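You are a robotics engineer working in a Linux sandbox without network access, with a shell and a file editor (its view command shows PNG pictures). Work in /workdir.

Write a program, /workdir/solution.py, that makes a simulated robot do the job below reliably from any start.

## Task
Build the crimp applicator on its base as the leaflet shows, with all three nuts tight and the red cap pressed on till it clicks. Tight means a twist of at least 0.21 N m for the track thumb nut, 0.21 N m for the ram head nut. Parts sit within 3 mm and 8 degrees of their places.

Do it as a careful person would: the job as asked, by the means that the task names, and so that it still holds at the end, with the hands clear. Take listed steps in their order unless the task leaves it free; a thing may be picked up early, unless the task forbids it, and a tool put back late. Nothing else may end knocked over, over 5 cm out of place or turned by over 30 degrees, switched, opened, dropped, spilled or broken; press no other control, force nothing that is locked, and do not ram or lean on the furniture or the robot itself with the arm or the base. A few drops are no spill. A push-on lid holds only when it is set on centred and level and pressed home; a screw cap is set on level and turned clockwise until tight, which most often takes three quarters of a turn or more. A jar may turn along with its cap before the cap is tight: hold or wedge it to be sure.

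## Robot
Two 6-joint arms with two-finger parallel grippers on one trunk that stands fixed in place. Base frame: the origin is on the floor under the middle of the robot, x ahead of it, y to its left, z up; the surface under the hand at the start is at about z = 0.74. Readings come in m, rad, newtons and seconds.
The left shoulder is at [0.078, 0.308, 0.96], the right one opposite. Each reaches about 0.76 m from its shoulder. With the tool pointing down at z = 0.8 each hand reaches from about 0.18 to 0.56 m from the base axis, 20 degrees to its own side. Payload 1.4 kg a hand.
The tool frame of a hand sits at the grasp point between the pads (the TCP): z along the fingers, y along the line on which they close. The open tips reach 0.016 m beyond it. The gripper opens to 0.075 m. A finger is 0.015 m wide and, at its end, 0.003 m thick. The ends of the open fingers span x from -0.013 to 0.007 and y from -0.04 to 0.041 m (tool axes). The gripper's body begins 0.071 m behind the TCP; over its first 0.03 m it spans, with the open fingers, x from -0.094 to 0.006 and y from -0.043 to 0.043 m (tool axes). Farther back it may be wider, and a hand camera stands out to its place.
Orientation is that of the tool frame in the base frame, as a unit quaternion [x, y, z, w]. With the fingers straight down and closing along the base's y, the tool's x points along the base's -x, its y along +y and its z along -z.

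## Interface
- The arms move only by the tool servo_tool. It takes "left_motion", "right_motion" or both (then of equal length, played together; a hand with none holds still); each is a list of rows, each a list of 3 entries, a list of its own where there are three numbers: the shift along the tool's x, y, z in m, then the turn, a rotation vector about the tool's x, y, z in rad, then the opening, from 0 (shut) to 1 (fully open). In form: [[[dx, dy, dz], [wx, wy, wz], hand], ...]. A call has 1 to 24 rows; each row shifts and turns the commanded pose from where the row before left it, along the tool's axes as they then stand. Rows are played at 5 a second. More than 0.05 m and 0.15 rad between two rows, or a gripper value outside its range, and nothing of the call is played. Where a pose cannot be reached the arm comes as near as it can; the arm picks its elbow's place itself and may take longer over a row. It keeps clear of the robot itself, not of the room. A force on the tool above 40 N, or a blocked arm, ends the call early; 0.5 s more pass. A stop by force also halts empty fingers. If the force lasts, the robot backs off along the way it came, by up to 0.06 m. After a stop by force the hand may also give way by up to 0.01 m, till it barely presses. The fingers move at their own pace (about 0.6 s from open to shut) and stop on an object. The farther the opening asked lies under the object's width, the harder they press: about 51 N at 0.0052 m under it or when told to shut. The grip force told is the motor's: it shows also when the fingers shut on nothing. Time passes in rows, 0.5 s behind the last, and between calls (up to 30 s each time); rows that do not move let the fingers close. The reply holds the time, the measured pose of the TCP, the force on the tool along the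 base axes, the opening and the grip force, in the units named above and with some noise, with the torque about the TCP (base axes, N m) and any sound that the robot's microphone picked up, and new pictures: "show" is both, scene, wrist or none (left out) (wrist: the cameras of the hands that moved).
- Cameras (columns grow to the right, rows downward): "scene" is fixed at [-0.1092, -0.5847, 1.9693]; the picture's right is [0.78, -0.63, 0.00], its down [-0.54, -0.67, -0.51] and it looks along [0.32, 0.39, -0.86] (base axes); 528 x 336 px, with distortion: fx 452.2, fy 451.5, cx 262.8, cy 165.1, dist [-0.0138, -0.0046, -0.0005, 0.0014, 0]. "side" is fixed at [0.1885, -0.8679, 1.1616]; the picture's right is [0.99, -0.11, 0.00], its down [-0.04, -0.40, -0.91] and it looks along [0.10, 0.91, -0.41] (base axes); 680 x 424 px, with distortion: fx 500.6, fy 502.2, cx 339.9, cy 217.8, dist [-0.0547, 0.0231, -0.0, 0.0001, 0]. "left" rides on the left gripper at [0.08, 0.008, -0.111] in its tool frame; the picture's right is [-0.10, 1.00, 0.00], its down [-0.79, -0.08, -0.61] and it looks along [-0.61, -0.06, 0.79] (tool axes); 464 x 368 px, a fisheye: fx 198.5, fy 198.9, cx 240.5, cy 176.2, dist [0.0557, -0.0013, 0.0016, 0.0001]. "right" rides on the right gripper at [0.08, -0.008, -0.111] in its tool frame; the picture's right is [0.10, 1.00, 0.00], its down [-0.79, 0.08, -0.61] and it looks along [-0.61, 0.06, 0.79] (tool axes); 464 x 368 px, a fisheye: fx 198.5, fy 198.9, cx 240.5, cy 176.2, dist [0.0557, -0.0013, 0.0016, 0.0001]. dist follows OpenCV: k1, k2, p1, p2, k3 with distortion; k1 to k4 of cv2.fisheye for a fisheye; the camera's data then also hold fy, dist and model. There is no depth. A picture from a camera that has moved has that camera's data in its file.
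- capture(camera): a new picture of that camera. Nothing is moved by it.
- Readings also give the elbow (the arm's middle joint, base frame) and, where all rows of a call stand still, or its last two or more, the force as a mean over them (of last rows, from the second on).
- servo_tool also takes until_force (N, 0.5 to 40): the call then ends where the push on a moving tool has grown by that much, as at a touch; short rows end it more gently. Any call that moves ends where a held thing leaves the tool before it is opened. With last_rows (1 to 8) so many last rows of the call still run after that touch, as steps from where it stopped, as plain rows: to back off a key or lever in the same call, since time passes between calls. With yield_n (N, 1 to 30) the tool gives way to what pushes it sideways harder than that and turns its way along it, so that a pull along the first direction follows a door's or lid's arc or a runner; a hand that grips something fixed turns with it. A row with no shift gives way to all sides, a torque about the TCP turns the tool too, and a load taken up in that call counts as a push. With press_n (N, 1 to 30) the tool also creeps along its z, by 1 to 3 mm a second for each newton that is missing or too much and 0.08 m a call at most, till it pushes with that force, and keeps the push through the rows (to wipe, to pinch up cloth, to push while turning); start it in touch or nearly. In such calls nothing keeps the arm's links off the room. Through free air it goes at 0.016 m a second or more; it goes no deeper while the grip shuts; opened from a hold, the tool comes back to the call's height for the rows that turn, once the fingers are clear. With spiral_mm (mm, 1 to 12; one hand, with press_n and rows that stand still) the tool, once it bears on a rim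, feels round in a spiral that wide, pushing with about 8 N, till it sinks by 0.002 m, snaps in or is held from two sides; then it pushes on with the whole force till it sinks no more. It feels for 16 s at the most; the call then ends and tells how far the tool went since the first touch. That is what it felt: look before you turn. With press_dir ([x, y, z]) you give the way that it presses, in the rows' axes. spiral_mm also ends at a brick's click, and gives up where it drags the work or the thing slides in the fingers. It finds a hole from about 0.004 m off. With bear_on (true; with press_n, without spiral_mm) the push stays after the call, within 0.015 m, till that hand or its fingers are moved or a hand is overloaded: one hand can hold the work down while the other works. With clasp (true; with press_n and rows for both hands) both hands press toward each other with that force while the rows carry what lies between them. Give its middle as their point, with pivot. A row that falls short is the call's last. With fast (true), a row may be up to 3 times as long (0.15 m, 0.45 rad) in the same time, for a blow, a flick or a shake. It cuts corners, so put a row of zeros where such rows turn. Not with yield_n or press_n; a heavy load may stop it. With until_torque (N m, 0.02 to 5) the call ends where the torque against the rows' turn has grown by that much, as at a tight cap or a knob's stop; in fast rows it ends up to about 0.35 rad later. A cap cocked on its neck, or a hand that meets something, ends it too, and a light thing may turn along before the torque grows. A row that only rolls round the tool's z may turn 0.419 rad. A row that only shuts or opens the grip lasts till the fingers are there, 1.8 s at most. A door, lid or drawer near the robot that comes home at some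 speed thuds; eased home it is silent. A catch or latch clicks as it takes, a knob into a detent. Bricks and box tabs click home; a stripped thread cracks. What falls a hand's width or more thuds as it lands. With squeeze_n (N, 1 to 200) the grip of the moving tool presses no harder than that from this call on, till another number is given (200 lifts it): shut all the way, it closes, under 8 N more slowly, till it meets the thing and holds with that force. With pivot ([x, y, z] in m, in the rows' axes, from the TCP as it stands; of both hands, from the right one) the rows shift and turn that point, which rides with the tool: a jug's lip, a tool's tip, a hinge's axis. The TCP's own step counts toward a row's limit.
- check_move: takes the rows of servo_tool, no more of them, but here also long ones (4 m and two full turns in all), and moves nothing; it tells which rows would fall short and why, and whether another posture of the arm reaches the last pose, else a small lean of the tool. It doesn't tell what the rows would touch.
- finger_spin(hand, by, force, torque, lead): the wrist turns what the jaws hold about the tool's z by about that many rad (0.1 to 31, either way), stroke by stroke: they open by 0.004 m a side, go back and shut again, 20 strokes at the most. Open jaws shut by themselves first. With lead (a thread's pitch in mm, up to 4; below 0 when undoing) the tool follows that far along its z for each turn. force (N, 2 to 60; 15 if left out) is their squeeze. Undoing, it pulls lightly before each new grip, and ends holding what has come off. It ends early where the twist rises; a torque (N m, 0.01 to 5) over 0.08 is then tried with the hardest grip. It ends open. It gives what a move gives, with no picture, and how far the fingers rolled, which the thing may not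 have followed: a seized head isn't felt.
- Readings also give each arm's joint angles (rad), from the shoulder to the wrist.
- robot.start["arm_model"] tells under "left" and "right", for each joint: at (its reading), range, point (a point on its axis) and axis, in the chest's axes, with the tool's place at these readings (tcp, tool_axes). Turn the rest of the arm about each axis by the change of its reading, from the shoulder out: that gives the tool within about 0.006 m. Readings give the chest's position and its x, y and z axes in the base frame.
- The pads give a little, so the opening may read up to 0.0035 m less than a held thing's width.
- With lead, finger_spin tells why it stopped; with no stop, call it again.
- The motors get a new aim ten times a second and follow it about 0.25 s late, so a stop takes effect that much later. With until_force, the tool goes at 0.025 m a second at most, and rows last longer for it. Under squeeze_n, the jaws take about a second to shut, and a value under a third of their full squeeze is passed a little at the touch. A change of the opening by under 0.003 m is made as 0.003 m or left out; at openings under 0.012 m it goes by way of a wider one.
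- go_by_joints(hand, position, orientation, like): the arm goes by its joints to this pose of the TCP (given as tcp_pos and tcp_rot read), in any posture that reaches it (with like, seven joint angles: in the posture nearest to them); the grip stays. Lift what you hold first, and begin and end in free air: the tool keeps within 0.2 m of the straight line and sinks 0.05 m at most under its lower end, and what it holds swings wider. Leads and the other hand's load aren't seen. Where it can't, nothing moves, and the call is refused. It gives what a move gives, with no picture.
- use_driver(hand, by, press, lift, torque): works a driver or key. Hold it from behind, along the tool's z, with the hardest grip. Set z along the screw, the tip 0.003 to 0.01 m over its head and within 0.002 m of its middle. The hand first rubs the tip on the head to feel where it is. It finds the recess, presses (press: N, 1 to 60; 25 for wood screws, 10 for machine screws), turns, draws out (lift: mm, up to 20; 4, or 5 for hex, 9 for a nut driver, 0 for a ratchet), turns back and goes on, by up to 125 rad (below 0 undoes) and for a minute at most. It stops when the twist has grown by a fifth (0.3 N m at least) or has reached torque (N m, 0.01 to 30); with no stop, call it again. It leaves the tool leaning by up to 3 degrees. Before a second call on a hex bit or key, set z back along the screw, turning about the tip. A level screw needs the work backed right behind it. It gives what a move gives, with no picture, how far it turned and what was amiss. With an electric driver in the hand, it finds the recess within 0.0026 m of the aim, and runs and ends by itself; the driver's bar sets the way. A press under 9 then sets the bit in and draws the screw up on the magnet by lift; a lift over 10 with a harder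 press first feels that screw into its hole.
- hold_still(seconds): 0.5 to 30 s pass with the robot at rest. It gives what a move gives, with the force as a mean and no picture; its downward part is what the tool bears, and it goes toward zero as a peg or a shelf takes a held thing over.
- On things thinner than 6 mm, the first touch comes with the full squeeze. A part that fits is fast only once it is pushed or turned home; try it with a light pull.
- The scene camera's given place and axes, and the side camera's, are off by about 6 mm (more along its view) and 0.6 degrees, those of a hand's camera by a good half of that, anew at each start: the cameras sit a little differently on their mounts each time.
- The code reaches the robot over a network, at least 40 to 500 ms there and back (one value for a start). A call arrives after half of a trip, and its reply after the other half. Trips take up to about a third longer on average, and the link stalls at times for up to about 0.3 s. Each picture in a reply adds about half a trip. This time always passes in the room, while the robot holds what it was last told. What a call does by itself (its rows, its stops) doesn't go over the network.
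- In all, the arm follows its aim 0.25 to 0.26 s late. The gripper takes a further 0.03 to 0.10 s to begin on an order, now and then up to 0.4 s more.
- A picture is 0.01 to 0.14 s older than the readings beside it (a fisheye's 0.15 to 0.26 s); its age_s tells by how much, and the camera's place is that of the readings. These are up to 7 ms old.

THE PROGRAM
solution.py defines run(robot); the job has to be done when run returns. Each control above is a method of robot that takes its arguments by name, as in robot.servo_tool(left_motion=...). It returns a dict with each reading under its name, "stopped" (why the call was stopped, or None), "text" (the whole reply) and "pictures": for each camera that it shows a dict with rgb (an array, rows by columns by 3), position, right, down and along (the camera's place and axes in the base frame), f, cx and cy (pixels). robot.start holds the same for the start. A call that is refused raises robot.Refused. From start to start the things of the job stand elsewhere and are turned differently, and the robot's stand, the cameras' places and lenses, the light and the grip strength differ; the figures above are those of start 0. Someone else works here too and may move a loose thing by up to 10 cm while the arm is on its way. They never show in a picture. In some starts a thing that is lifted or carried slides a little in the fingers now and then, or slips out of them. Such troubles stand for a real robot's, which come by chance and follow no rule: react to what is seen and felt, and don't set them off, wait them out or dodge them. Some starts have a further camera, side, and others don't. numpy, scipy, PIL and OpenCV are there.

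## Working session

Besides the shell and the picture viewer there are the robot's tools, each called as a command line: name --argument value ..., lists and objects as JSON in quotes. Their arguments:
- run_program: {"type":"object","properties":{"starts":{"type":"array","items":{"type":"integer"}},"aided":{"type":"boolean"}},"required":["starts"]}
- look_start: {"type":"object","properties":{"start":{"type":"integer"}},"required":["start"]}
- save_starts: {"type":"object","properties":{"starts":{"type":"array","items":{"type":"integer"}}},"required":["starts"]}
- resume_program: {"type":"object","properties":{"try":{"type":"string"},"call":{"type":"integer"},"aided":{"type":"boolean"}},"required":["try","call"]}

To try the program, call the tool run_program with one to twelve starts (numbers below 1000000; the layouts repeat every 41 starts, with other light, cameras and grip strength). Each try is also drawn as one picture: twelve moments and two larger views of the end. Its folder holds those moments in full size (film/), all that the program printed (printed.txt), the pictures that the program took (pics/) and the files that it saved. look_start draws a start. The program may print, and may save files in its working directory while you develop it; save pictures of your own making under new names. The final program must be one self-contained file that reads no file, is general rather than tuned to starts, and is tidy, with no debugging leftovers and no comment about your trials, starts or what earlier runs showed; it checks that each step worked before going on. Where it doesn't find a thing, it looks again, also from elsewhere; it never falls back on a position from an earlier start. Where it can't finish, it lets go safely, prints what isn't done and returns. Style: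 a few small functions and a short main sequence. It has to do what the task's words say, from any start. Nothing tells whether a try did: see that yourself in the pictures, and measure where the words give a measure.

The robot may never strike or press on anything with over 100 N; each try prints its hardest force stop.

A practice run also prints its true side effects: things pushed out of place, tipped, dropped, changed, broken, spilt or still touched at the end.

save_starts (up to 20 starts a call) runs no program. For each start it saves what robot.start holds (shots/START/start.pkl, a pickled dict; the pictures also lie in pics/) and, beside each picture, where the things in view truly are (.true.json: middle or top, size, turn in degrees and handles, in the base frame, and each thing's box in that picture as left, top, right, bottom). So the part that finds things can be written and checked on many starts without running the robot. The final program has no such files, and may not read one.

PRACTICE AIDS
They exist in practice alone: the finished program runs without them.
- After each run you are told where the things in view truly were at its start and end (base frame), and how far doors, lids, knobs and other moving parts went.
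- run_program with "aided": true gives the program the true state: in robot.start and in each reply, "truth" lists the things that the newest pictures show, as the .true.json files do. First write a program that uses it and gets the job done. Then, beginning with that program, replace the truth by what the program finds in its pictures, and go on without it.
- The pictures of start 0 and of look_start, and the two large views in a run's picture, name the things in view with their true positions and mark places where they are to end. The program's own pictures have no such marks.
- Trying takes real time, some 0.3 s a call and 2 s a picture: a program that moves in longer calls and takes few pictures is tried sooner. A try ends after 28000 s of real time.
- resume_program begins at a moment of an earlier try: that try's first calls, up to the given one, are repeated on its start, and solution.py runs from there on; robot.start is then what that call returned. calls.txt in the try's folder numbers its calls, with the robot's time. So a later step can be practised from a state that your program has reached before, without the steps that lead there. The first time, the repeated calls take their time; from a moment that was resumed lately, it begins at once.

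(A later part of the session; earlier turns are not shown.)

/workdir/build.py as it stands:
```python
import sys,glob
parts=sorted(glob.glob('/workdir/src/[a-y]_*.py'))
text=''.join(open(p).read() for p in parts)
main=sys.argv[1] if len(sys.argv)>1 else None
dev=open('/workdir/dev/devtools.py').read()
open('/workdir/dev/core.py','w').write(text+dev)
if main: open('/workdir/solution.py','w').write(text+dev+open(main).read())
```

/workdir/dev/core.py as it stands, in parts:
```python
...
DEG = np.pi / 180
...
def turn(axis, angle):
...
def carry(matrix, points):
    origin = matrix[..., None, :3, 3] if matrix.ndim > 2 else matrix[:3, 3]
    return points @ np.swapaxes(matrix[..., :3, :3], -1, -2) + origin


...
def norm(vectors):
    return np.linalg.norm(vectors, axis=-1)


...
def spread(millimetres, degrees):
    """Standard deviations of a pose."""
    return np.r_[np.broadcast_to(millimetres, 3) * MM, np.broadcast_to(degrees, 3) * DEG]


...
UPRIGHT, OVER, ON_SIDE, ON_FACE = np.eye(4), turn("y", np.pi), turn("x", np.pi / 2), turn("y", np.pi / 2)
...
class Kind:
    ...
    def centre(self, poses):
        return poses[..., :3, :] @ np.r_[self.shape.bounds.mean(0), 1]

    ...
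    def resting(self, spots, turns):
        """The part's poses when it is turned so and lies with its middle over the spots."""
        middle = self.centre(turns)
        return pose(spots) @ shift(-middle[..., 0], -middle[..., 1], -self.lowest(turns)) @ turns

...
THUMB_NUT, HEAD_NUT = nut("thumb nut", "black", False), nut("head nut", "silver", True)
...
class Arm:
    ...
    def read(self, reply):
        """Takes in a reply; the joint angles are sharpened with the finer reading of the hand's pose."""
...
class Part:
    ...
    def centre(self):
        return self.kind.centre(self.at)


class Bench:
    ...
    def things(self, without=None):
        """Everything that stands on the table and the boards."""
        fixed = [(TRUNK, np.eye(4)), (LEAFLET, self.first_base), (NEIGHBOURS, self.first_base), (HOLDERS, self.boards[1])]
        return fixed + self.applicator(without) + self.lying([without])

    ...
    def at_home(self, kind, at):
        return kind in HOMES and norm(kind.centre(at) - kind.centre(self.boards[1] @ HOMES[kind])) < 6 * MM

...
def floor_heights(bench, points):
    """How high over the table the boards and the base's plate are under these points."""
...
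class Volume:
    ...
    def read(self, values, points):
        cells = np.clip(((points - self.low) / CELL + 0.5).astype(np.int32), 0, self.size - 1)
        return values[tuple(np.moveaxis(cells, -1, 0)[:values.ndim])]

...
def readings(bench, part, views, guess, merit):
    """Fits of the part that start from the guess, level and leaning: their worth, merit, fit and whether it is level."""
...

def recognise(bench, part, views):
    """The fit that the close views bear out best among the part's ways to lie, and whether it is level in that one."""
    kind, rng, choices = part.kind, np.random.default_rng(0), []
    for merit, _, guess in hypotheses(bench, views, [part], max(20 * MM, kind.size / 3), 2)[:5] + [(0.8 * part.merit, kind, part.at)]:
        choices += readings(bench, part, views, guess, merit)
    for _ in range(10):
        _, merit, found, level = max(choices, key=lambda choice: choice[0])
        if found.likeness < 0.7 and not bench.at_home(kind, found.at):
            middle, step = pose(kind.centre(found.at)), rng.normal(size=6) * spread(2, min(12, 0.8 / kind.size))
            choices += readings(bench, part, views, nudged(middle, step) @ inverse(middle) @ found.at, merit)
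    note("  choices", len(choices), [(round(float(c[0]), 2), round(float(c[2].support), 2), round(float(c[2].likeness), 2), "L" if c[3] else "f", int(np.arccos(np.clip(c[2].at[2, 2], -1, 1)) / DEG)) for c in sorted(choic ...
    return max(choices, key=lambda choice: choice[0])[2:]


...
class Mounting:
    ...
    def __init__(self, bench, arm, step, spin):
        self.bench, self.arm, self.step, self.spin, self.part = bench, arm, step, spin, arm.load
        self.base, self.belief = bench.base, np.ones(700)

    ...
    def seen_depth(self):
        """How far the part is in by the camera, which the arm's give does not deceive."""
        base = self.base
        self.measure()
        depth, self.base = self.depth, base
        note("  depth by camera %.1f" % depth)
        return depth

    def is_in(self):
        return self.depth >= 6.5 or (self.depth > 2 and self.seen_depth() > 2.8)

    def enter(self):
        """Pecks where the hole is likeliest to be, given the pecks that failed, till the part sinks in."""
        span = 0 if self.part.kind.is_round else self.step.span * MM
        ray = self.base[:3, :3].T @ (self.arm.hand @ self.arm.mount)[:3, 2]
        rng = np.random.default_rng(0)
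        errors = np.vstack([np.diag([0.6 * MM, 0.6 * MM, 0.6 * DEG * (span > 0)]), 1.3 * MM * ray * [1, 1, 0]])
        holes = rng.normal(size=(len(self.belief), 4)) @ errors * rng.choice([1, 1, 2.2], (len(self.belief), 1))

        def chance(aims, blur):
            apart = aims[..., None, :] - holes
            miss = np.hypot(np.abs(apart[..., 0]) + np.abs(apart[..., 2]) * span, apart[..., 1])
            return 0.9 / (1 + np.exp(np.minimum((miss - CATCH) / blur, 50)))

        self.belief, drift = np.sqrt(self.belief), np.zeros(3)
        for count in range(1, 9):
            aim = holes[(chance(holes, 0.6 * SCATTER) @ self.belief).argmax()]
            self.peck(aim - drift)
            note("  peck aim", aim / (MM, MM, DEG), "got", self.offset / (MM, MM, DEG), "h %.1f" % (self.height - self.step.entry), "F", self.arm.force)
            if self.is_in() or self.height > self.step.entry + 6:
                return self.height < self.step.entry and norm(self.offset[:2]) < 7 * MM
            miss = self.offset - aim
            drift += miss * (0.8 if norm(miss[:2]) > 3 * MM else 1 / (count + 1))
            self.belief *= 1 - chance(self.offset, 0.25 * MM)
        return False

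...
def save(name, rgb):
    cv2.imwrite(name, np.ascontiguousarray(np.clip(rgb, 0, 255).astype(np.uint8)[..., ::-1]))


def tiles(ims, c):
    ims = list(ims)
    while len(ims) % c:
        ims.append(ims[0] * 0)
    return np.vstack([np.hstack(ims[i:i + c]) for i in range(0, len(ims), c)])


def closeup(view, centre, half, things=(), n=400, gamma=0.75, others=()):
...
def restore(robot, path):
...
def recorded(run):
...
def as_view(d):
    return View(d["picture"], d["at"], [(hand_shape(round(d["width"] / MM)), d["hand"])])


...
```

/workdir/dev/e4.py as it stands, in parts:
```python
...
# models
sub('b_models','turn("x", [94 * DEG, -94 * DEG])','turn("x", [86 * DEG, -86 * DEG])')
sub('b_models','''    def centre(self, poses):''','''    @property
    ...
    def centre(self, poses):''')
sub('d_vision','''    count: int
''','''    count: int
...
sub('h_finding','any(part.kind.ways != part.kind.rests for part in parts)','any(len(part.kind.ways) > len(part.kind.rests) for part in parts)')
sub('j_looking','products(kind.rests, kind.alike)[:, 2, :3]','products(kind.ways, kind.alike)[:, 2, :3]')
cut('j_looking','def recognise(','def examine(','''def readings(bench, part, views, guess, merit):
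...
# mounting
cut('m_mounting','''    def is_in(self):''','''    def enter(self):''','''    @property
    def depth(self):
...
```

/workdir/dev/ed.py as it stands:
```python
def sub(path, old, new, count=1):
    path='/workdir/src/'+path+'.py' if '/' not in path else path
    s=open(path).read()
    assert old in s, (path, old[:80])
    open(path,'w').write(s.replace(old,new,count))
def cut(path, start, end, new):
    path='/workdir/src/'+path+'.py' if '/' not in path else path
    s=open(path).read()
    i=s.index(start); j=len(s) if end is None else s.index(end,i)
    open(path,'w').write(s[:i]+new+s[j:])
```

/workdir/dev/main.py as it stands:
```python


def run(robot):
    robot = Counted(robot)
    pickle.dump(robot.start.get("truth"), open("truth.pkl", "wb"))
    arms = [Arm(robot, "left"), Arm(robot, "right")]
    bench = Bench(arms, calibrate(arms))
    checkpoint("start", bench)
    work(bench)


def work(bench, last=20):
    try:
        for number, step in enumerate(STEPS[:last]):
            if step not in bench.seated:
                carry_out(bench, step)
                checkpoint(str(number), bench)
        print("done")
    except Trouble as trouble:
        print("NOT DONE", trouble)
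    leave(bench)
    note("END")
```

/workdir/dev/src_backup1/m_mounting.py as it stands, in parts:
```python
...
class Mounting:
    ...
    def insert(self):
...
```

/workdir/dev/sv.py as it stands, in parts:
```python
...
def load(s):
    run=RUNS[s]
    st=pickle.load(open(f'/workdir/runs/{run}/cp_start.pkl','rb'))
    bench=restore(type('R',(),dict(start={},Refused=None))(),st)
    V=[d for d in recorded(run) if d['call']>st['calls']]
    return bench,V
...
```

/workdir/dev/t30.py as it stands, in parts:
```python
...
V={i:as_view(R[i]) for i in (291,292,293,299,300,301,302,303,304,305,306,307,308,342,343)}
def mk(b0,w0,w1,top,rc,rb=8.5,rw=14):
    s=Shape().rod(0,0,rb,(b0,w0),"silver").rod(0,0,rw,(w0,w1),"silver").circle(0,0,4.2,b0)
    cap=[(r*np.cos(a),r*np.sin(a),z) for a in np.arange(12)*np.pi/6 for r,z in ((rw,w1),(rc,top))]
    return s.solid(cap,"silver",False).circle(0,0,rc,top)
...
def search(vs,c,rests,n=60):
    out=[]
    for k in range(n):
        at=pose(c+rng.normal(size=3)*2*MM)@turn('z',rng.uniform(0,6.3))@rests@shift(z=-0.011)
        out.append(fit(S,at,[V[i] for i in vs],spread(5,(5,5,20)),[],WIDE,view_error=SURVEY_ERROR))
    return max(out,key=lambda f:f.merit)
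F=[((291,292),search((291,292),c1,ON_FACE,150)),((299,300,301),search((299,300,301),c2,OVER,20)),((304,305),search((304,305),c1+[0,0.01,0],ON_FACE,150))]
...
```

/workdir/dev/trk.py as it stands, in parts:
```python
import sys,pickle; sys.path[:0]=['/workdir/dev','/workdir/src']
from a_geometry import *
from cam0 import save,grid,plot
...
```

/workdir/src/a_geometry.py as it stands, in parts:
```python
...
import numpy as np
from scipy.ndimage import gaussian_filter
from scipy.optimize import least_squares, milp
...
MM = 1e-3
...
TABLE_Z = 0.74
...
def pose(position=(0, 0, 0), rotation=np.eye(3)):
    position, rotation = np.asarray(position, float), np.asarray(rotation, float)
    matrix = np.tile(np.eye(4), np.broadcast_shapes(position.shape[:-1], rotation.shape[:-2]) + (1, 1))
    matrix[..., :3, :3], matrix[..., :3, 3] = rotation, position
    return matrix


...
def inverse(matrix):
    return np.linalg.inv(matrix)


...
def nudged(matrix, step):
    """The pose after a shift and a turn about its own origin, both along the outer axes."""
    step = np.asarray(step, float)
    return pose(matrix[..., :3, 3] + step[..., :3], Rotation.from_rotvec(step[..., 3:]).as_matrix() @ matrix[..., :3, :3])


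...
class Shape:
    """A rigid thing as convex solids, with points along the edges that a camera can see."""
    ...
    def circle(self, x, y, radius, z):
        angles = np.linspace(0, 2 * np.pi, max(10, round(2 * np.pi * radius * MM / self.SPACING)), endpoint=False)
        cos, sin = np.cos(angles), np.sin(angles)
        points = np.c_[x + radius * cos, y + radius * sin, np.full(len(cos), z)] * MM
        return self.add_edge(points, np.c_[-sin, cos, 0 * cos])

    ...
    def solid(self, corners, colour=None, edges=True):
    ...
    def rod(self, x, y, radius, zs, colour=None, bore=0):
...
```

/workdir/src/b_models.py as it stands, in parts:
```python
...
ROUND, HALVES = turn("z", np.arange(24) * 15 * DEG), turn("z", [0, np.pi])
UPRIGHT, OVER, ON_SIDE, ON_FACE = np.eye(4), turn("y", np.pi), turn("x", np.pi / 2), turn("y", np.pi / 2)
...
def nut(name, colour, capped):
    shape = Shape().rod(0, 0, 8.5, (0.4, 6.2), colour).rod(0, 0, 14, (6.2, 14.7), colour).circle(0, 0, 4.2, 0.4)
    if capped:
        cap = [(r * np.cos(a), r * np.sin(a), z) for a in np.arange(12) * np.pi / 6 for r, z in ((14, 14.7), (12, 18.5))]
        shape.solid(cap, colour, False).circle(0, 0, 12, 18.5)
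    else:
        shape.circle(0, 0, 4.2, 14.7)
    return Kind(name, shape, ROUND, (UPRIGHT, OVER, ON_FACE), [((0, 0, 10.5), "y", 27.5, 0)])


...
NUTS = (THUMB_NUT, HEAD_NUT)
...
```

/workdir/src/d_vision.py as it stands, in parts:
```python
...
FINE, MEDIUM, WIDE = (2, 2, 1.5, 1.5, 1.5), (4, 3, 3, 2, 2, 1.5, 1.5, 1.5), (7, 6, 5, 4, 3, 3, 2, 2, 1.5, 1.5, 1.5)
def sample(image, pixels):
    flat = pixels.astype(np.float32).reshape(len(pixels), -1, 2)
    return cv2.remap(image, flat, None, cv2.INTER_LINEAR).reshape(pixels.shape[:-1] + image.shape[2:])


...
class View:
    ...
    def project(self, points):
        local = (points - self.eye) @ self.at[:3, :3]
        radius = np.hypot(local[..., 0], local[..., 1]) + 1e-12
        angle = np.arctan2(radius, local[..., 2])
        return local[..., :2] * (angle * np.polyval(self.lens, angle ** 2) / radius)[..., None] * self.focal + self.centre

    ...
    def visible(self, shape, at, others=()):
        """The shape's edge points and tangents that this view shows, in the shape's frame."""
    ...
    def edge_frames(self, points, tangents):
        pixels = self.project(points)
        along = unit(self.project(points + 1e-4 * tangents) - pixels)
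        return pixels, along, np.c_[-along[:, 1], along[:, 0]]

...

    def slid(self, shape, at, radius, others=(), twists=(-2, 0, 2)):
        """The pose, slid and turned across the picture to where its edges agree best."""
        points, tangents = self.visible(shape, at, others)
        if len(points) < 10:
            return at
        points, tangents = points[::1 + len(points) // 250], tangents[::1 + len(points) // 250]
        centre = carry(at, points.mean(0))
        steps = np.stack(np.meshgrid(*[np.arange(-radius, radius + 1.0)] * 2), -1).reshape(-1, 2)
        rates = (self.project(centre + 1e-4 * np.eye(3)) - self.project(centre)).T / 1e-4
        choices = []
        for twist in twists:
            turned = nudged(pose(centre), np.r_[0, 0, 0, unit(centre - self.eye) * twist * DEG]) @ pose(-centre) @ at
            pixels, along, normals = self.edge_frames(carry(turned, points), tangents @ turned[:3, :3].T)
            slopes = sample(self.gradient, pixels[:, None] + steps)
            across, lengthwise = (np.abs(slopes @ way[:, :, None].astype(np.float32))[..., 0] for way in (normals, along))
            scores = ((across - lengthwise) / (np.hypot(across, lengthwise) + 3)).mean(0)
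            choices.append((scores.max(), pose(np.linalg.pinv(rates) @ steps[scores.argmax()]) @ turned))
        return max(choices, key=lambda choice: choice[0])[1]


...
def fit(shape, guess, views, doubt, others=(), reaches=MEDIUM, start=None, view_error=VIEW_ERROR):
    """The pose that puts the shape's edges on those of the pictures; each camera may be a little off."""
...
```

View /workdir/v/a.png

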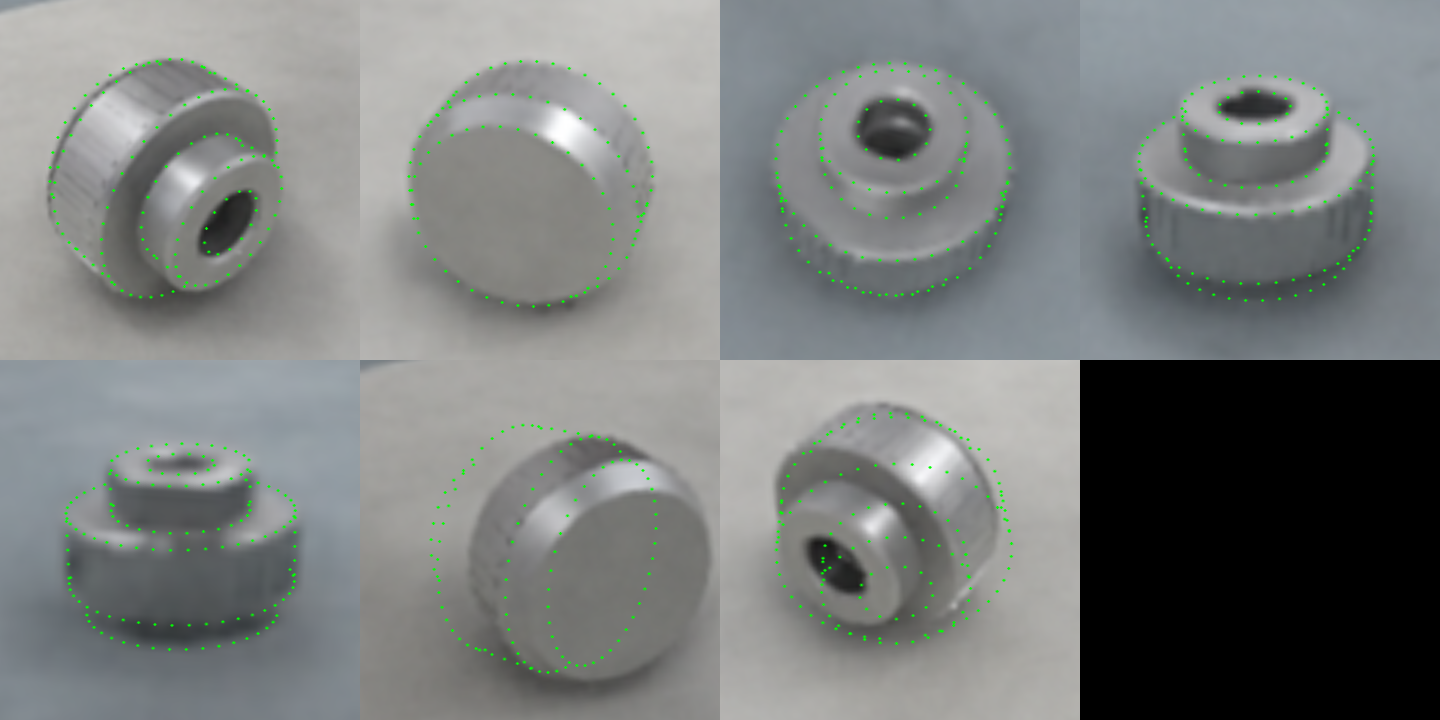

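```bash
cd /workdir && cat >> dev/t30.py <<'EOF'
f=search((304,305),c1+[0,0.005,0],ON_FACE,300); F[2]=((304,305),f); print(f.support,f.likeness)
P=[0.4,6.2,15.5,19.5,12,8.5,14]
ats={}
for vs,f in F:
    for i in vs: ats[i]=fit(S,f.at,[V[i]],spread(2,2),[],MEDIUM).at
def score(P):
    s=mk(*P); return np.array([(lambda f:(f.support,f.likeness))(fit(s,at,[V[i]],spread(1,1),[],MEDIUM)) for i,at in ats.items()]).mean(0)
best=score(P).sum(); print(score(P), score([0.4,6.2,14.7,18.5,12,8.5,14]))
for it in range(3):
    for k in range(1,6):
        for d in (-1,-0.6,-0.3,0.3,0.6,1):
            Q=list(P); Q[k]+=d*(0.5 if it else 1); s=score(Q).sum()
            if s>best: best,P=s,Q
    print(np.round(P,2),score(P))
S=mk(*P)
ims=[closeup(V[i],carry(at,np.array([0,0,0.01])),0.022,[(S,fit(S,at,[V[i]],spread(1,1),[],MEDIUM).at)],360) for i,at in ats.items()]
save('/workdir/v/a.png',tiles(ims,4))
EOF
OMP_NUM_THREADS=1 python dev/t30.py; cat src/h_finding.py
```

```text
[0.38 0.23 0.76] [ 0.33 -0.    0.74]
(291, 292) 0.3720224862142144 0.6984402403539541 [0.38 0.22 0.76] 0.07235441029853497
(299, 300, 301) 0.37383085480434963 0.6561049708613643 [ 0.33 -0.    0.75] -0.9996181909254829
(304, 305) 0.18169493073356296 0.2475666736993264 [0.38 0.23 0.76] 0.08869252107241225
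0.4110437767551081 0.7238077923534362
[0.41 0.69] [0.45 0.69]
[ 0.4  6.5 15.5 18.8 12.   8.8 14. ] [0.46 0.7 ]
[ 0.4   6.5  15.35 18.8  12.    8.8  14.  ] [0.47 0.7 ]
[ 0.4   6.5  15.35 18.8  12.    8.8  14.  ] [0.47 0.7 ]


# ---------------------------------------------------------------- finding the boards and the loose parts

SURVEY_ERROR = spread(1.2, 0.4)
CELL = np.array([1.6, 1.6, 3.0]) * MM
# Colours beside the boards', as logarithms of red to green, blue to green and green; and how far they stray.
SHADES = np.array([(1, -1, 0), (0, -1, 1), (0, 1, 0)], np.float32).T
TABLE_SHADE = np.array([-0.09, 0.07, -0.24])
COLOURS = {"gold": ((0.19, -0.8, -0.1), (0.1, 0.35, 0.8)), "orange": ((0.44, -0.48, -0.4), (0.15, 0.2, 0.7)),
           "red": ((0.95, 0.05, -0.9), (0.35, 0.18, 0.7)), "black": ((0.02, 0, -1.1), (0.07, 0.07, 0.42)),
           "silver": ((-0.013, 0.04, 0), (0.03, 0.022, 0.55))}


def find_board(views, board, usual, others):
    low, high = usual[:2, 3] - 0.27, usual[:2, 3] + 0.27
    fits = [fit(board, guess, views, spread((8, 8, 0.1), (0.05, 0.05, 3)), others, WIDE, view_error=SURVEY_ERROR)
            for guess in patches(views, board, (1, 0, 0), low, high)[:3]]
    return max(fits, key=lambda found: found.support)


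def floor_heights(bench, points):
    """How high over the table the boards and the base's plate are under these points."""
    heights = np.zeros(points.shape[:-1])
    for shape, at in bench.floor()[1:] + [(BASE, bench.base)]:
        inside = (np.abs(carry(inverse(at), points)[..., :2]) < shape.bounds[1, :2]).all(-1)
        heights[inside] = shape.corners[0][:, 2].max()
    return heights


class Evidence:
    """A view with, for each pixel, how far it sees and how like each of the colours it is."""

    def __init__(self, bench, view, screens):
        self.view, self.depths = view, view.depths(screens)
        shades = np.log(cv2.GaussianBlur(view.image, (0, 0), 0.7) + 3) @ SHADES
        shades -= self.colour_cast(bench, shades)
        self.colours = np.dstack([np.exp(-0.5 * norm((shades - mean) / stray) ** 3) for mean, stray in COLOURS.values()])

    def colour_cast(self, bench, shades):
        spots = carry(bench.first_base, np.mgrid[-0.21:0.15:0.008, -0.44:0.44:0.008, 0:1].reshape(3, -1).T)
        heights = floor_heights(bench, spots)
        pixels, weights = self.weigh((spots + heights[:, None] * UP)[None])
        seen = (weights[0] > 0.2 * weights.max()) & (heights < 10 * MM)
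        return np.median(sample(shades, pixels)[0][seen] - (heights[seen, None] == 0) * TABLE_SHADE, 0) if seen.any() else 0

    def weigh(self, points):
        pixels, distances = self.view.project(points), norm(points - self.view.eye)
        return pixels, (sample(self.depths, pixels) > distances) * np.minimum(0.3 / distances, 1.3) ** 3


class Volume:
    """What the views agree on at each point of a box over the table: colours and level edges."""

    def __init__(self, bench, evidence, low, high):
        self.low = low
        grid = low + np.moveaxis(np.indices(np.ceil((high - low) / CELL).astype(int)), 0, -1) * CELL
        self.spots, self.size = grid[:, :, 0], np.array(grid.shape[:3])
        self.floor = TABLE_Z + floor_heights(bench, self.spots)
        edges, weights = np.zeros(self.size, np.complex64), np.full(self.size, 0.5, np.float32)
        colours = np.zeros((*self.size, len(COLOURS)), np.float32)
        for each, layer in itertools.product(evidence, range(self.size[2])):
            ends = np.clip((each.view.eye - low + [[-0.3], [0.3]]) / CELL, 0, self.size).astype(int)
            window = slice(*ends[:, 0]), slice(*ends[:, 1]), layer
            if grid[window].size:
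                pixels, weight = each.weigh(grid[window])
                weight, flat = cv2.erode(weight, np.ones((3, 3))), sample(each.view.image, pixels)
                slopes = (cv2.Sobel(flat, -1, 0, 1) + 1j * cv2.Sobel(flat, -1, 1, 0)) / 8
                strength = norm(slopes) + 1e-3
                edges[window] -= weight * (slopes ** 2).sum(-1) / (strength * (strength + 12))
                colours[window] += weight[..., None] * sample(each.colours, pixels)
                weights[window] += weight
        edges /= weights
        self.edges = edges - gaussian_filter(edges, (3, 3, 0))
        self.colours = dict(zip(COLOURS, np.moveaxis(colours / weights[..., None], -1, 0).copy()))

    def read(self, values, points):
        cells = np.clip(((points - self.low) / CELL + 0.5).astype(np.int32), 0, self.size - 1)
        return values[tuple(np.moveaxis(cells, -1, 0)[:values.ndim])]

    def merits(self, look, poses):
        """How well each pose explains the pictures: the colour inside the part but not round it, and its edges."""
        poses = poses.astype(np.float32)
        ways = look.tangents @ (poses[:, 0, :3] + 1j * poses[:, 1, :3]).T
        edges = (self.read(self.edges, carry(poses, look.edges)) * ways.T.conj() ** 2).real.mean(1)
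        return self.read(self.colours[look.colour], carry(poses, look.points)) @ look.signs + 1.5 * edges

    def dropped(self, look, poses):
        """The poses, lowered or raised till the part touches what is under it."""
        feet = carry(poses, look.feet)
        return raised(poses, (self.read(self.floor, feet) - feet[..., 2]).max(1))


@dataclass
class Look:
    """How a part shows from above, as points in its own frame."""
    colour: str
    points: np.ndarray  # just inside and just outside it
    signs: np.ndarray
    edges: np.ndarray
    tangents: np.ndarray
    feet: np.ndarray


@lru_cache(None)
def look_of(kind, way):
    """The look of a part that lies in one of its ways, or, with None, of what stands out of its holder."""
    shape, rng = kind.shape, np.random.default_rng(0)
    up = (UPRIGHT if way is None else kind.ways[way])[2, :3]
    bottom, sky = (shape.vertices @ up).min(), shape.bounds.mean(0) + up
    standing = way is None or way == len(kind.rests)
    low, high = (0.45 * shape.bounds[1, 2], 1) if standing else (bottom + 2 * MM, bottom + 45 * MM)
    points = rng.uniform(shape.bounds[0] - 5 * MM, shape.bounds[1] + 5 * MM, (20000, 3))
    points = points[(points @ up > low) & (points @ up < high)]
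    depths = np.min([(points @ planes[:, :3].T + planes[:, 3]).max(1) for planes, colour in zip(shape.planes, shape.colours) if colour], 0)
    inside = points[(depths < -0.7 * MM) & (depths > -3 * MM)][:70]
    outside = points[(depths > 2 * MM) & (depths < 4.5 * MM) & ~hidden(sky, points, shape.planes)][:80]
    edges, tangents = shape.outline(sky)
    shown = ~hidden(sky, edges, shape.planes) & (np.abs(tangents @ up) < 0.7) & (edges @ up > low) & (edges @ up < high)
    shown = rng.permutation(np.flatnonzero(shown))[:70]
    feet = shape.probes[np.argsort(shape.probes @ up)[:len(shape.probes) // 2]]
    signs = np.r_[np.full(len(inside), 1 / len(inside)), np.full(len(outside), -1 / len(outside))]
    arrays = np.vstack([inside, outside]), signs, edges[shown], tangents[shown], feet[::1 + len(feet) // 60]
    return Look(shape.colours[0], *[array.astype(np.float32) for array in arrays])


def rough_poses(volume, kind, way, allowed, count):
    """The best level poses of a part that lies so, well apart from each other."""
    look, lying, stride = look_of(kind, way), kind.resting(np.zeros(3), kind.ways[way]), 1 + int(kind.size / 0.035)
    inside = carry(lying, look.points[look.signs > 0])
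    heart, layers = inside[norm(inside - inside.mean(0)).argmin()] * [1, 1, 0], slice(12) if way < len(kind.rests) else slice(15, None)
    stride = stride if way < len(kind.rests) else 1
    spots = volume.spots[::stride, ::stride][(allowed & (volume.colours[look.colour][:, :, layers].max(2) > 0.35))[::stride, ::stride]]
    merits, poses = [], []
    for yaw in [0] if kind.is_round and abs(lying[2, 2]) > 0.9 else np.arange(0, 360, 22.5 / stride ** 0.8) * DEG:
        level = pose(spots) @ turn("z", yaw) @ pose(-heart) @ lying
        poses.append(raised(level, volume.read(volume.floor, kind.centre(level)) - TABLE_Z))
        merits.append(volume.merits(look, poses[-1]))
    poses, chosen = np.vstack(poses)[np.argsort(-np.concatenate(merits))], []
    marks = kind.centre(poses) if kind.size < 0.07 else carry(poses, kind.shape.bounds).reshape(-1, 6) / 2
    while len(poses) and len(chosen) < count:
        chosen.append(poses[0])
        apart = norm(marks - marks[0]) > 12 * MM
        poses, marks = poses[apart], marks[apart]
    return chosen


def polished(volume, kind, way, at):
    """The merit of the best pose round about, in which the part may also lean, and that pose."""
    look, rng, middle = look_of(kind, way), np.random.default_rng(0), pose(kind.shape.bounds.mean(0))
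    doubt = spread((2.5, 2.5, 0), np.array([1, 1, 0.7]) * min(18, 1.0 / kind.size))
    steps = rng.normal(size=(500, 6)) * doubt
    for number in range(5):
        steps[30::3, 3:5] = 0
        leaning = nudged(nudged(at @ middle, steps * [1, 1, 1, 0, 0, 1]), steps * [0, 0, 0, 1, 1, 0])
        poses = volume.dropped(look, leaning @ inverse(middle))
        merits = volume.merits(look, poses)
        best = np.argsort(15 * kind.centre(poses)[:, 2] - merits)[:25]
        steps = np.tile(steps[best], (12, 1))
        steps[25:] += rng.normal(size=(275, 6)) * doubt * 0.5 ** (1 + number / 2)
    return merits[best[0]], poses[best[0]]


def candidates(bench, evidence, volume, kind, allowed, count):
    """Merits and poses in which the views may show a part of this kind."""
    found = [polished(volume, kind, way, at) for way in range(len(kind.ways))
             for at in rough_poses(volume, kind, way, allowed, count)]
    home = bench.boards[1] @ HOMES[kind] if kind in HOMES else None
    if home is not None and volume.read(allowed, kind.centre(home)):
        corners = carry(home, kind.shape.vertices)
        tall = Volume(bench, evidence, corners.min(0) - 15 * MM, corners.max(0) + 15 * MM)
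        about = nudged(home, np.random.default_rng(0).normal(size=(200, 6)) * spread((1.5, 1.5, 0.5), 0.5))
        found.append((tall.merits(look_of(kind, None), about).max() + 0.15, home))
    return found


def hypotheses(bench, views, parts, radius, count):
    """Merits, kinds and poses for the parts, within the radius of where they were last thought to be."""
    screens = bench.applicator() + [(HOLDERS, bench.boards[1])] + bench.lying(parts)
    evidence = [Evidence(bench, view, screens) for view in views]
    centres, margin = np.array([part.centre for part in parts]), radius + max(part.kind.size for part in parts) / 2 + 8 * MM
    height = 0.084 if any(len(part.kind.ways) > len(part.kind.rests) for part in parts) else 0.054
    table = bench.first_base[:3, 3] + [(-0.29, -0.64, 0), (0.2, 0.62, height)]
    volume = Volume(bench, evidence, np.maximum(centres.min(0) - margin - UP, table[0]), np.minimum(centres.max(0) + margin + UP, table[1]))
    local, found = carry(inverse(bench.first_base), volume.spots), []
    for kind in dict.fromkeys(part.kind for part in parts):
        near = np.any([norm((volume.spots - part.centre)[..., :2]) < radius + kind.size / 8 for part in parts if part.kind is kind], 0)
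        allowed = near & (local[..., 0] > -0.258) & (local[..., 0] < 0.165) & (local[..., 1] > -0.53)
        for merit, at in candidates(bench, evidence, volume, kind, allowed, count):
            others = [thing for thing in screens if thing[0] is not HOLDERS or not bench.at_home(kind, at)]
            if merit > 0.25 and not any(clash((kind.shape, at), thing) for thing in others):
                found.append((merit, kind, at))
    return sorted(found, key=lambda each: -each[0])


def clash(first, second):
    """Whether much of one thing would be inside the other, or just over or under it."""
    for (shape, at), (other, other_at) in ((first, second), (second, first)):
        points = carry(at, shape.filling)
        depths = [other.distances(carry(inverse(other_at), points + lift * MM * UP)) for lift in ((0,) if other is BASE else (-7, 0, 7))]
        if np.mean(np.min(depths, 0) < -0.5 * MM) > 0.25:
            return True
    return False


def locate(bench, views, parts, radius):
    """Gives the parts the places that together explain the views best, and their merits; 0 where there is none."""
    found = hypotheses(bench, views, parts, radius, 5) if parts else []
    for part in parts:
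        part.merit = 0
    if not found:
        return
    merits, kinds, poses = zip(*found)
    rows = [[each is kind for each in kinds] for kind in set(kinds)]
    limits = [sum(part.kind is kind for part in parts) for kind in set(kinds)]
    for i, j in itertools.combinations(range(len(found)), 2):
        near = norm(kinds[i].centre(poses[i]) - kinds[j].centre(poses[j])) < (kinds[i].size + kinds[j].size) / 2
        if near and clash((kinds[i].shape, poses[i]), (kinds[j].shape, poses[j])):
            rows.append(np.isin(np.arange(len(found)), (i, j)))
            limits.append(1)
    worths = np.array([merit ** 2 * kind.size ** 0.5 * 0.5 ** bench.times_missed(kind, at) for merit, kind, at in found])
    chosen = milp(-worths, integrality=np.ones(len(found)), bounds=(0, 1), constraints=(np.array(rows, float), 0, limits)).x > 0.5
    for merit, kind, at in itertools.compress(found, chosen):
        part = min((part for part in parts if part.kind is kind and not part.merit), key=lambda part: norm(part.centre - kind.centre(at)))
        part.at, part.merit = at, merit
```

```bash
cd /workdir && cat > dev/pk.py <<'EOF'
import sys,re,glob,collections
import numpy as np
D=collections.defaultdict(list)
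for d in sorted(glob.glob('/workdir/runs/0[34]*')):
    try: L=open(d+'/log.txt').read().split('\n')
    except: continue
    kind=None
    for k,l in enumerate(L):
        r=l.strip().partition(' ')[2].strip()
        if r.startswith('STEP'): kind=' '.join(r.split()[2:-2])
        if r.startswith('peck') and kind:
            h=float(re.search(r' h (-?[\d.]+)',r).group(1))
            cam=[x.split()[-1] for x in L[k+1:k+6] if 'depth by' in x and 'peck' not in L[k+1]]
            D[kind].append((d.split('/')[-1],h,cam[0] if cam else ''))
for kind,v in D.items():
    if len(sys.argv)>1 and sys.argv[1] not in kind: continue
    print(kind)
    for run in dict.fromkeys(x[0] for x in v):
        print('   ',run,' '.join('%.1f%s'%(h,c and '(%s)'%c) for r,h,c in v if r==run)[:200])
EOF
python dev/pk.py nut; python dev/pk.py dial; python dev/pk.py washer
```

```text
thumb nut
    038_start37 -5.8(5.0) -0.4 -0.4 -0.6 -5.8(5.4)
    038_start4 1.3 1.5 -4.1(3.6) -4.6(3.3)
    039_start17 -0.4 -5.5(4.5) -5.4(4.2)
    040_start17 -5.5(4.0) -5.6(3.8)
head nut
    038_start37 0.3 -3.4(2.1) -3.8(3.3)
    040_start17 2.1 2.1 1.9 2.1 2.0 2.2 2.4 2.1 2.0 1.7 2.1 2.2 2.1 2.0 2.3 2.1 2.2 2.3 2.1 2.5 2.1 2.1 2.3 2.0 -3.3(1.5) -2.9(1.5) 1.6 -3.0(1.7) -2.7(1.3) 1.2 1.3 1.2 -2.9(1.3) -2.8(1.5) -3.0(1.6) -3.0(1.6) 1.5 1.1 
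wire dial
    038_start37 -0.6 -13.6
    038_start4 1.2 1.1 1.1 1.4 1.1 1.2 1.0 -12.4
    040_start17 -13.9
insulation dial
    038_start37 -12.9
    038_start4 -0.1 -13.5
    040_start17 -13.5
drag washer
    038_start37 -12.3 -0.5 -13.4
    038_start4 1.4 -9.7 -10.2
    039_start17 0.3 0.2 0.4 -13.5 -14.6
    040_start17 0.3 0.3 -13.8 -0.8 -14.9
```

```bash
cd /workdir && cat dev/ed.py | head -30; cat > dev/t31.py <<'EOF'
import sys; sys.path.insert(0,'/workdir/dev')
import core
from core import *
core.note=lambda *a,**k:None
class Rb: start=pickle.load(open('/workdir/shots/37/start.pkl','rb')); Refused=Exception
bench=restore(Rb,'runs/040_start17/cp_18.pkl')
R=recorded('040_start17')
for i in range(205,219): print(i,R[i]['call'],R[i]['side'],R[i]['at'][:3,3].round(3),R[i]['load'] and 1,end=' | ')
print()
part=bench.loose[0]
rng=np.random.default_rng(1)
for vs,c,rest in (((213,214),(0.38,0.225,0.748),ON_FACE),((216,217),(0.38,0.225,0.748),ON_FACE),((291,292),(0.38,0.225,0.748),ON_FACE),((304,305),(0.38,0.232,0.748),ON_FACE),((299,300),(0.33,0,0.74),OVER),((342,343),(0.33,0,0.74),UPRIGHT)):
    views=[as_view(R[i]) for i in vs]; out=[]; t=time.time()
    for k in range(5):
        part.at=HEAD_NUT.resting(np.array(c)+rng.normal(size=3)*[0.004,0.004,0],turn('z',rng.uniform(0,6.3))@rest); part.merit=0.5
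        f,level=recognise(bench,part,views)
        out.append('%.2f/%.2f%s t%d'%(f.support,f.likeness,'L' if level else 'f',np.arccos(np.clip(f.at[2,2],-1,1))/DEG))
    print(vs,[round(norm(v.eye-HEAD_NUT.centre(f.at))*1000) for v in views],out,'%.1fs'%((time.time()-t)/5))
EOF
OMP_NUM_THREADS=1 python dev/t31.py
```

```text
def sub(path, old, new, count=1):
    path='/workdir/src/'+path+'.py' if '/' not in path else path
    s=open(path).read()
    assert old in s, (path, old[:80])
    open(path,'w').write(s.replace(old,new,count))
def cut(path, start, end, new):
    path='/workdir/src/'+path+'.py' if '/' not in path else path
    s=open(path).read()
    i=s.index(start); j=len(s) if end is None else s.index(end,i)
    open(path,'w').write(s[:i]+new+s[j:])
205 690 right [ 0.43 -0.21  0.98] 1 | 206 698 right [ 0.43 -0.21  0.97] None | 207 701 right [ 0.3  -0.05  0.88] None | 208 703 right [ 0.25 -0.4   0.81] None | 209 706 right [ 0.15 -0.52  0.84] None | 210 710 right [ 0.22 -0.5   0.92] None | 211 715 right [ 0.24 -0.5   0.89] 1 | 212 720 right [0.38 0.08 0.8 ] 1 | 213 728 left [0.32 0.16 0.81] None | 214 731 left [0.35 0.31 0.82] None | 215 735 left [0.38 0.26 0.93] None | 216 737 left [0.33 0.17 0.8 ] None | 217 739 left [0.36 0.31 0.83] None | 218 741 left [0.26 0.08 1.02] None | 
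(213, 214) [98, 110] ['0.27/0.51L t89', '0.22/0.40L t0', '0.26/0.49L t90', '0.26/0.47f t25', '0.29/0.53L t89'] 1.8s
(216, 217) [82, 111] ['0.23/0.32L t0', '0.38/0.71f t86', '0.23/0.41L t90', '0.27/0.46L t89', '0.33/0.63f t82'] 1.7s
(291, 292) [81, 110] ['0.19/0.32f t120', '0.28/0.44L t89', '0.28/0.45L t89', '0.20/0.33f t124', '0.36/0.61f t86'] 1.9s
(304, 305) [103, 107] ['0.41/0.66L t89', '0.41/0.68L t89', '0.41/0.66L t89', '0.41/0.66L t89', '0.41/0.66L t89'] 1.9s
(299, 300) [130, 114] ['0.43/0.71L t179', '0.43/0.71L t179', '0.43/0.72L t179', '0.43/0.72L t179', '0.43/0.72L t179'] 0.8s
(342, 343) [135, 109] ['0.19/0.33L t0', '0.20/0.34L t0', '0.20/0.32L t0', '0.19/0.33L t0', '0.19/0.33L t0'] 2.3s
```

```bash
cd /workdir && grep -n "slid(" src/*.py; head -20 src/a_geometry.py; cat > dev/e5.py <<'EOF'
import sys; sys.path.insert(0,'/workdir/dev')
from ed import *
sub('d_vision','''    def slid(self, shape, at, radius''','''    def alignment(self, points, tangents, steps):
        """For each step across the picture: how well the edge points, moved by it, lie along the picture's edges."""
        pixels, along, normals = self.edge_frames(points, tangents)
        slopes = sample(self.gradient, pixels[:, None] + steps)
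        across, lengthwise = (np.abs(slopes @ way[:, :, None].astype(np.float32))[..., 0] for way in (normals, along))
        return ((across - lengthwise) / (np.hypot(across, lengthwise) + 3)).mean(0)

    def slid(self, shape, at, radius''')
cut('d_vision','''            pixels, along, normals = self.edge_frames(carry(turned''','''            choices.append((scores.max()''','''            scores = self.alignment(carry(turned, points), tangents @ turned[:3, :3].T, steps)
''')
sub('j_looking','''def recognise(bench''','''def scanned(bench, part, views, centre):
    """The level poses round the centre, in any of the part's ways, whose edges lie best on those of the views."""
    kind, choices, shifts = part.kind, [], np.mgrid[-10:11, -10:11, 0:1].reshape(3, -1).T * MM
    spot = np.r_[centre[:2], TABLE_Z + floor_heights(bench, centre[None])[0]]
    for way in kind.ways:
        for at in kind.resting(spot, ROUND[:1 if kind.is_round and abs(way[2, 2]) > 0.9 else None] @ way):
            scores = np.zeros((21, 21))
            for view in views:
                points, tangents = view.visible(kind.shape, at, bench.things(part))
                if len(points) > 10:
                    steps = view.project(centre + shifts) - view.project(centre)
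                    scores += maximum_filter(view.alignment(carry(at, points), tangents @ at[:3, :3].T, steps).reshape(21, 21), 2)
            choices.append((scores.max(), pose(shifts[scores.argmax()]) @ at))
    return [at for _, at in sorted(choices, key=lambda choice: -choice[0])[:5]]


def recognise(bench''')
sub('j_looking','''    for _ in range(10):
        _, merit, found, level = max(choices, key=lambda choice: choice[0])
        if found.likeness < 0.7 and not bench.at_home(kind, found.at):
            middle, step = pose(kind.centre(found.at)), rng.normal(size=6) * spread(2, min(12, 0.8 / kind.size))
            choices += readings(bench, part, views, nudged(middle, step) @ inverse(middle) @ found.at, merit)
''','''    for number in range(11):
        _, merit, found, level = max(choices, key=lambda choice: choice[0])
        if found.likeness < 0.7 and not bench.at_home(kind, found.at):
            middle, step = pose(kind.centre(found.at)), rng.normal(size=6) * spread(2, min(12, 0.8 / kind.size))
            for guess in [nudged(middle, step) @ inverse(middle) @ found.at] if number else scanned(bench, part, views, middle[:3, 3]):
                choices += readings(bench, part, views, guess, merit)
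''')
sub('a_geometry','import gaussian_filter','import gaussian_filter, maximum_filter')
sub('b_models','''    shape = Shape().rod(0, 0, 8.5, (0.4, 6.2), colour).rod(0, 0, 14, (6.2, 14.7), colour).circle(0, 0, 4.2, 0.4)
    if capped:
        cap = [(r * np.cos(a), r * np.sin(a), z) for a in np.arange(12) * np.pi / 6 for r, z in ((14, 14.7), (12, 18.5))]
        shape.solid(cap, colour, False).circle(0, 0, 12, 18.5)
    else:
        shape.circle(0, 0, 4.2, 14.7)
''','''    rim = 15.3 if capped else 14.7
    shape = Shape().rod(0, 0, 8.6, (0.4, 6.3), colour).rod(0, 0, 14, (6.3, rim), colour).circle(0, 0, 4.2, 0.4)
    if capped:
        cap = [(r * np.cos(a), r * np.sin(a), z) for a in np.arange(12) * np.pi / 6 for r, z in ((14, rim), (12, 18.8))]
        shape.solid(cap, colour, False).circle(0, 0, 12, 18.8)
    else:
        shape.circle(0, 0, 4.2, rim)
''')
sub('m_mounting','''        self.base, self.belief = bench.base, np.ones(700)''','''        self.base, self.belief, self.landings = bench.base, np.ones(700), []''')
sub('m_mounting','''        return self.depth >= 6.5 or (self.depth > 2 and self.seen_depth() > 2.8)
''','''        """Whether the part has found its hole. A nut sinks only as far as the thread's beginning."""
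        if self.part.kind not in NUTS:
            return self.depth >= 6.5 or (self.depth > 2 and self.seen_depth() > 2.8)
        dropped = len(self.landings) > 0 and self.depth > max(np.median(self.landings), -2.5) + 3.3
        return dropped or (self.depth > 1.2 and self.seen_depth() > 0.6)
''')
sub('m_mounting','''            miss = self.offset - aim
''','''            miss = self.offset - aim
            self.landings.append(self.depth)
''')
EOF
python dev/e5.py && python build.py dev/main.py && OMP_NUM_THREADS=1 python dev/t31.py
```

```text
src/d_vision.py:129:    def slid(self, shape, at, radius, others=(), twists=(-2, 0, 2)):
src/f_calibrate.py:41:    starts = [view.slid(BASE, guess, radius, screens(guess)) for guess in guesses]
src/f_calibrate.py:111:    starts = [view.slid(shape, np.eye(4), 16, twists=(0,)) for view in copies[:3]]
"""Builds the crimp applicator with two soft arms that see through their hand cameras."""
import contextlib
import copy
import itertools
from dataclasses import dataclass, field
from functools import cached_property, lru_cache

import cv2
import numpy as np
from scipy.ndimage import gaussian_filter
from scipy.optimize import least_squares, milp
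from scipy.sparse.csgraph import dijkstra
from scipy.spatial import ConvexHull, cKDTree
from scipy.spatial.transform import Rotation

MM = 1e-3
DEG = np.pi / 180
UP = np.array([0.0, 0.0, 1.0])
TABLE_Z = 0.74

205 690 right [ 0.43 -0.21  0.98] 1 | 206 698 right [ 0.43 -0.21  0.97] None | 207 701 right [ 0.3  -0.05  0.88] None | 208 703 right [ 0.25 -0.4   0.81] None | 209 706 right [ 0.15 -0.52  0.84] None | 210 710 right [ 0.22 -0.5   0.92] None | 211 715 right [ 0.24 -0.5   0.89] 1 | 212 720 right [0.38 0.08 0.8 ] 1 | 213 728 left [0.32 0.16 0.81] None | 214 731 left [0.35 0.31 0.82] None | 215 735 left [0.38 0.26 0.93] None | 216 737 left [0.33 0.17 0.8 ] None | 217 739 left [0.36 0.31 0.83] None | 218 741 left [0.26 0.08 1.02] None | 
(213, 214) [96, 111] ['0.29/0.56L t89', '0.37/0.70L t89', '0.38/0.70L t89', '0.38/0.71L t89', '0.37/0.71L t89'] 1.9s
(216, 217) [84, 107] ['0.26/0.49L t90', '0.26/0.49L t90', '0.37/0.72L t89', '0.26/0.49L t90', '0.26/0.49L t90'] 3.0s
(291, 292) [83, 107] ['0.26/0.50L t90', '0.28/0.45L t89', '0.26/0.48L t90', '0.41/0.70f t86', '0.28/0.54L t90'] 2.4s
(304, 305) [103, 108] ['0.40/0.65L t89', '0.42/0.72f t85', '0.39/0.66L t89', '0.40/0.65L t89', '0.40/0.65L t89'] 2.5s
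(299, 300) [130, 115] ['0.40/0.71L t179', '0.40/0.72L t179', '0.40/0.70L t179', '0.40/0.70L t179', '0.41/0.72L t179'] 1.3s
(342, 343) [132, 107] ['0.34/0.57L t89', '0.33/0.58L t89', '0.33/0.58L t89', '0.33/0.58L t89', '0.33/0.58L t89'] 2.7s
```

```bash
cd /workdir && cat > dev/t32.py <<'EOF'
import sys; sys.path.insert(0,'/workdir/dev')
import core
from core import *
core.note=lambda *a,**k:None
class Rb: start=pickle.load(open('/workdir/shots/37/start.pkl','rb')); Refused=Exception
bench=restore(Rb,'runs/040_start17/cp_18.pkl')
R=recorded('040_start17')
part=bench.loose[0]
rng=np.random.default_rng(1); ims=[]
for vs,c,rest in (((216,217),(0.38,0.225,0.748),ON_FACE),((291,292),(0.38,0.225,0.748),ON_FACE),((342,343),(0.33,0,0.74),UPRIGHT)):
    views=[as_view(R[i]) for i in vs]
    part.at=HEAD_NUT.resting(np.array(c),rest); part.merit=0.5
    f,level=recognise(bench,part,views)
    c=HEAD_NUT.centre(f.at); print(vs,c*1000,f.support,f.likeness,np.arctan2(f.at[1,2],f.at[0,2])/DEG)
    ims+=[closeup(v,c,0.025,[(HEAD_NUT.shape,f.at)],300) for v in views]
    G=scanned(bench,part,views,c)
    ims+=[closeup(v,c,0.025,[(HEAD_NUT.shape,G[0])],300) for v in views]
    for g in G:
        print('  ',HEAD_NUT.centre(g)*1000,np.arccos(g[2,2]).round(1),round(np.arctan2(g[1,2],g[0,2])/DEG),[(round(float(r[2].support),2),round(float(r[2].likeness),2),(HEAD_NUT.centre(r[2].at)*1000).round(1).tolist(),round(np.arctan2(r[2].at[1,2],r[2].at[0,2])/DEG)) for r in readings(bench,part,views,g,0.5)])
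save('/workdir/v/a.png',tiles(ims,4))
EOF
OMP_NUM_THREADS=1 python dev/t32.py
```

```text
(216, 217) [379.66 223.65 761.72] 0.3731556559495862 0.7181026825844992 90.05221773425197
   [380.66 225.65 762.  ] 1.6 90 [(0.22, 0.42, [380.6, 225.2, 762.0], 91), (0.26, 0.42, [380.8, 225.2, 761.5], 90)]
   [380.66 225.65 762.  ] 1.6 105 [(0.19, 0.35, [380.5, 225.2, 761.8], 103), (0.19, 0.34, [380.5, 225.1, 761.2], 103)]
   [379.66 225.65 762.  ] 1.6 60 [(0.2, 0.38, [379.0, 227.0, 762.0], 65), (0.2, 0.38, [379.0, 227.1, 761.8], 65)]
   [380.66 225.65 762.  ] 1.6 75 [(0.22, 0.46, [381.4, 227.6, 761.4], 78), (0.25, 0.45, [381.4, 227.5, 759.7], 78)]
   [380.66 225.65 757.2 ] 0.0 0 [(0.23, 0.36, [379.6, 226.7, 757.6], 84), (0.23, 0.34, [379.6, 226.6, 759.0], 64)]
(291, 292) [379.62 223.77 761.45] 0.3832402061467974 0.708286522829681 89.37379932450366
   [381.62 225.77 762.  ] 1.6 90 [(0.24, 0.45, [381.2, 225.3, 762.0], 91), (0.28, 0.4, [381.4, 225.2, 761.8], 90)]
   [378.62 222.77 762.  ] 1.6 75 [(0.34, 0.56, [379.2, 223.8, 761.8], 82), (0.31, 0.56, [379.2, 224.1, 761.1], 79)]
   [380.62 225.77 762.  ] 1.6 105 [(0.2, 0.34, [380.6, 225.1, 761.8], 103), (0.2, 0.37, [380.5, 224.9, 761.4], 102)]
   [380.62 226.77 762.  ] 1.6 60 [(0.2, 0.38, [379.3, 226.3, 762.0], 67), (0.2, 0.4, [379.2, 226.5, 761.9], 67)]
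   [380.62 228.77 762.  ] 1.6 -90 [(0.24, 0.47, [380.6, 229.0, 761.8], -85), (0.23, 0.45, [380.5, 229.1, 761.4], -85)]
(342, 343) [330.6    6.54 753.42] 0.33279078807272966 0.5820828272291452 -74.07180337846145
   [332.6    7.54 754.  ] 1.6 -75 [(0.33, 0.56, [331.0, 6.6, 753.8], -74), (0.37, 0.55, [331.2, 6.2, 753.0], -74)]
   [332.6    7.54 749.2 ] 0.0 0 [(0.2, 0.34, [331.4, 5.9, 749.1], 134), (0.19, 0.34, [331.1, 5.4, 748.6], 58)]
   [334.6    7.54 754.  ] 1.6 105 [(0.18, 0.24, [335.0, 7.0, 753.9], 106), (0.17, 0.25, [335.0, 7.2, 753.1], 106)]
   [336.6    7.54 754.  ] 1.6 90 [(0.14, 0.26, [334.4, 6.2, 753.7], 91), (0.14, 0.27, [334.6, 6.5, 752.4], 91)]
   [332.6    7.54 749.2 ] 3.1 0 [(0.15, 0.24, [330.7, 5.7, 749.1], 5), (0.17, 0.28, [331.0, 5.4, 749.3], -25)]
```

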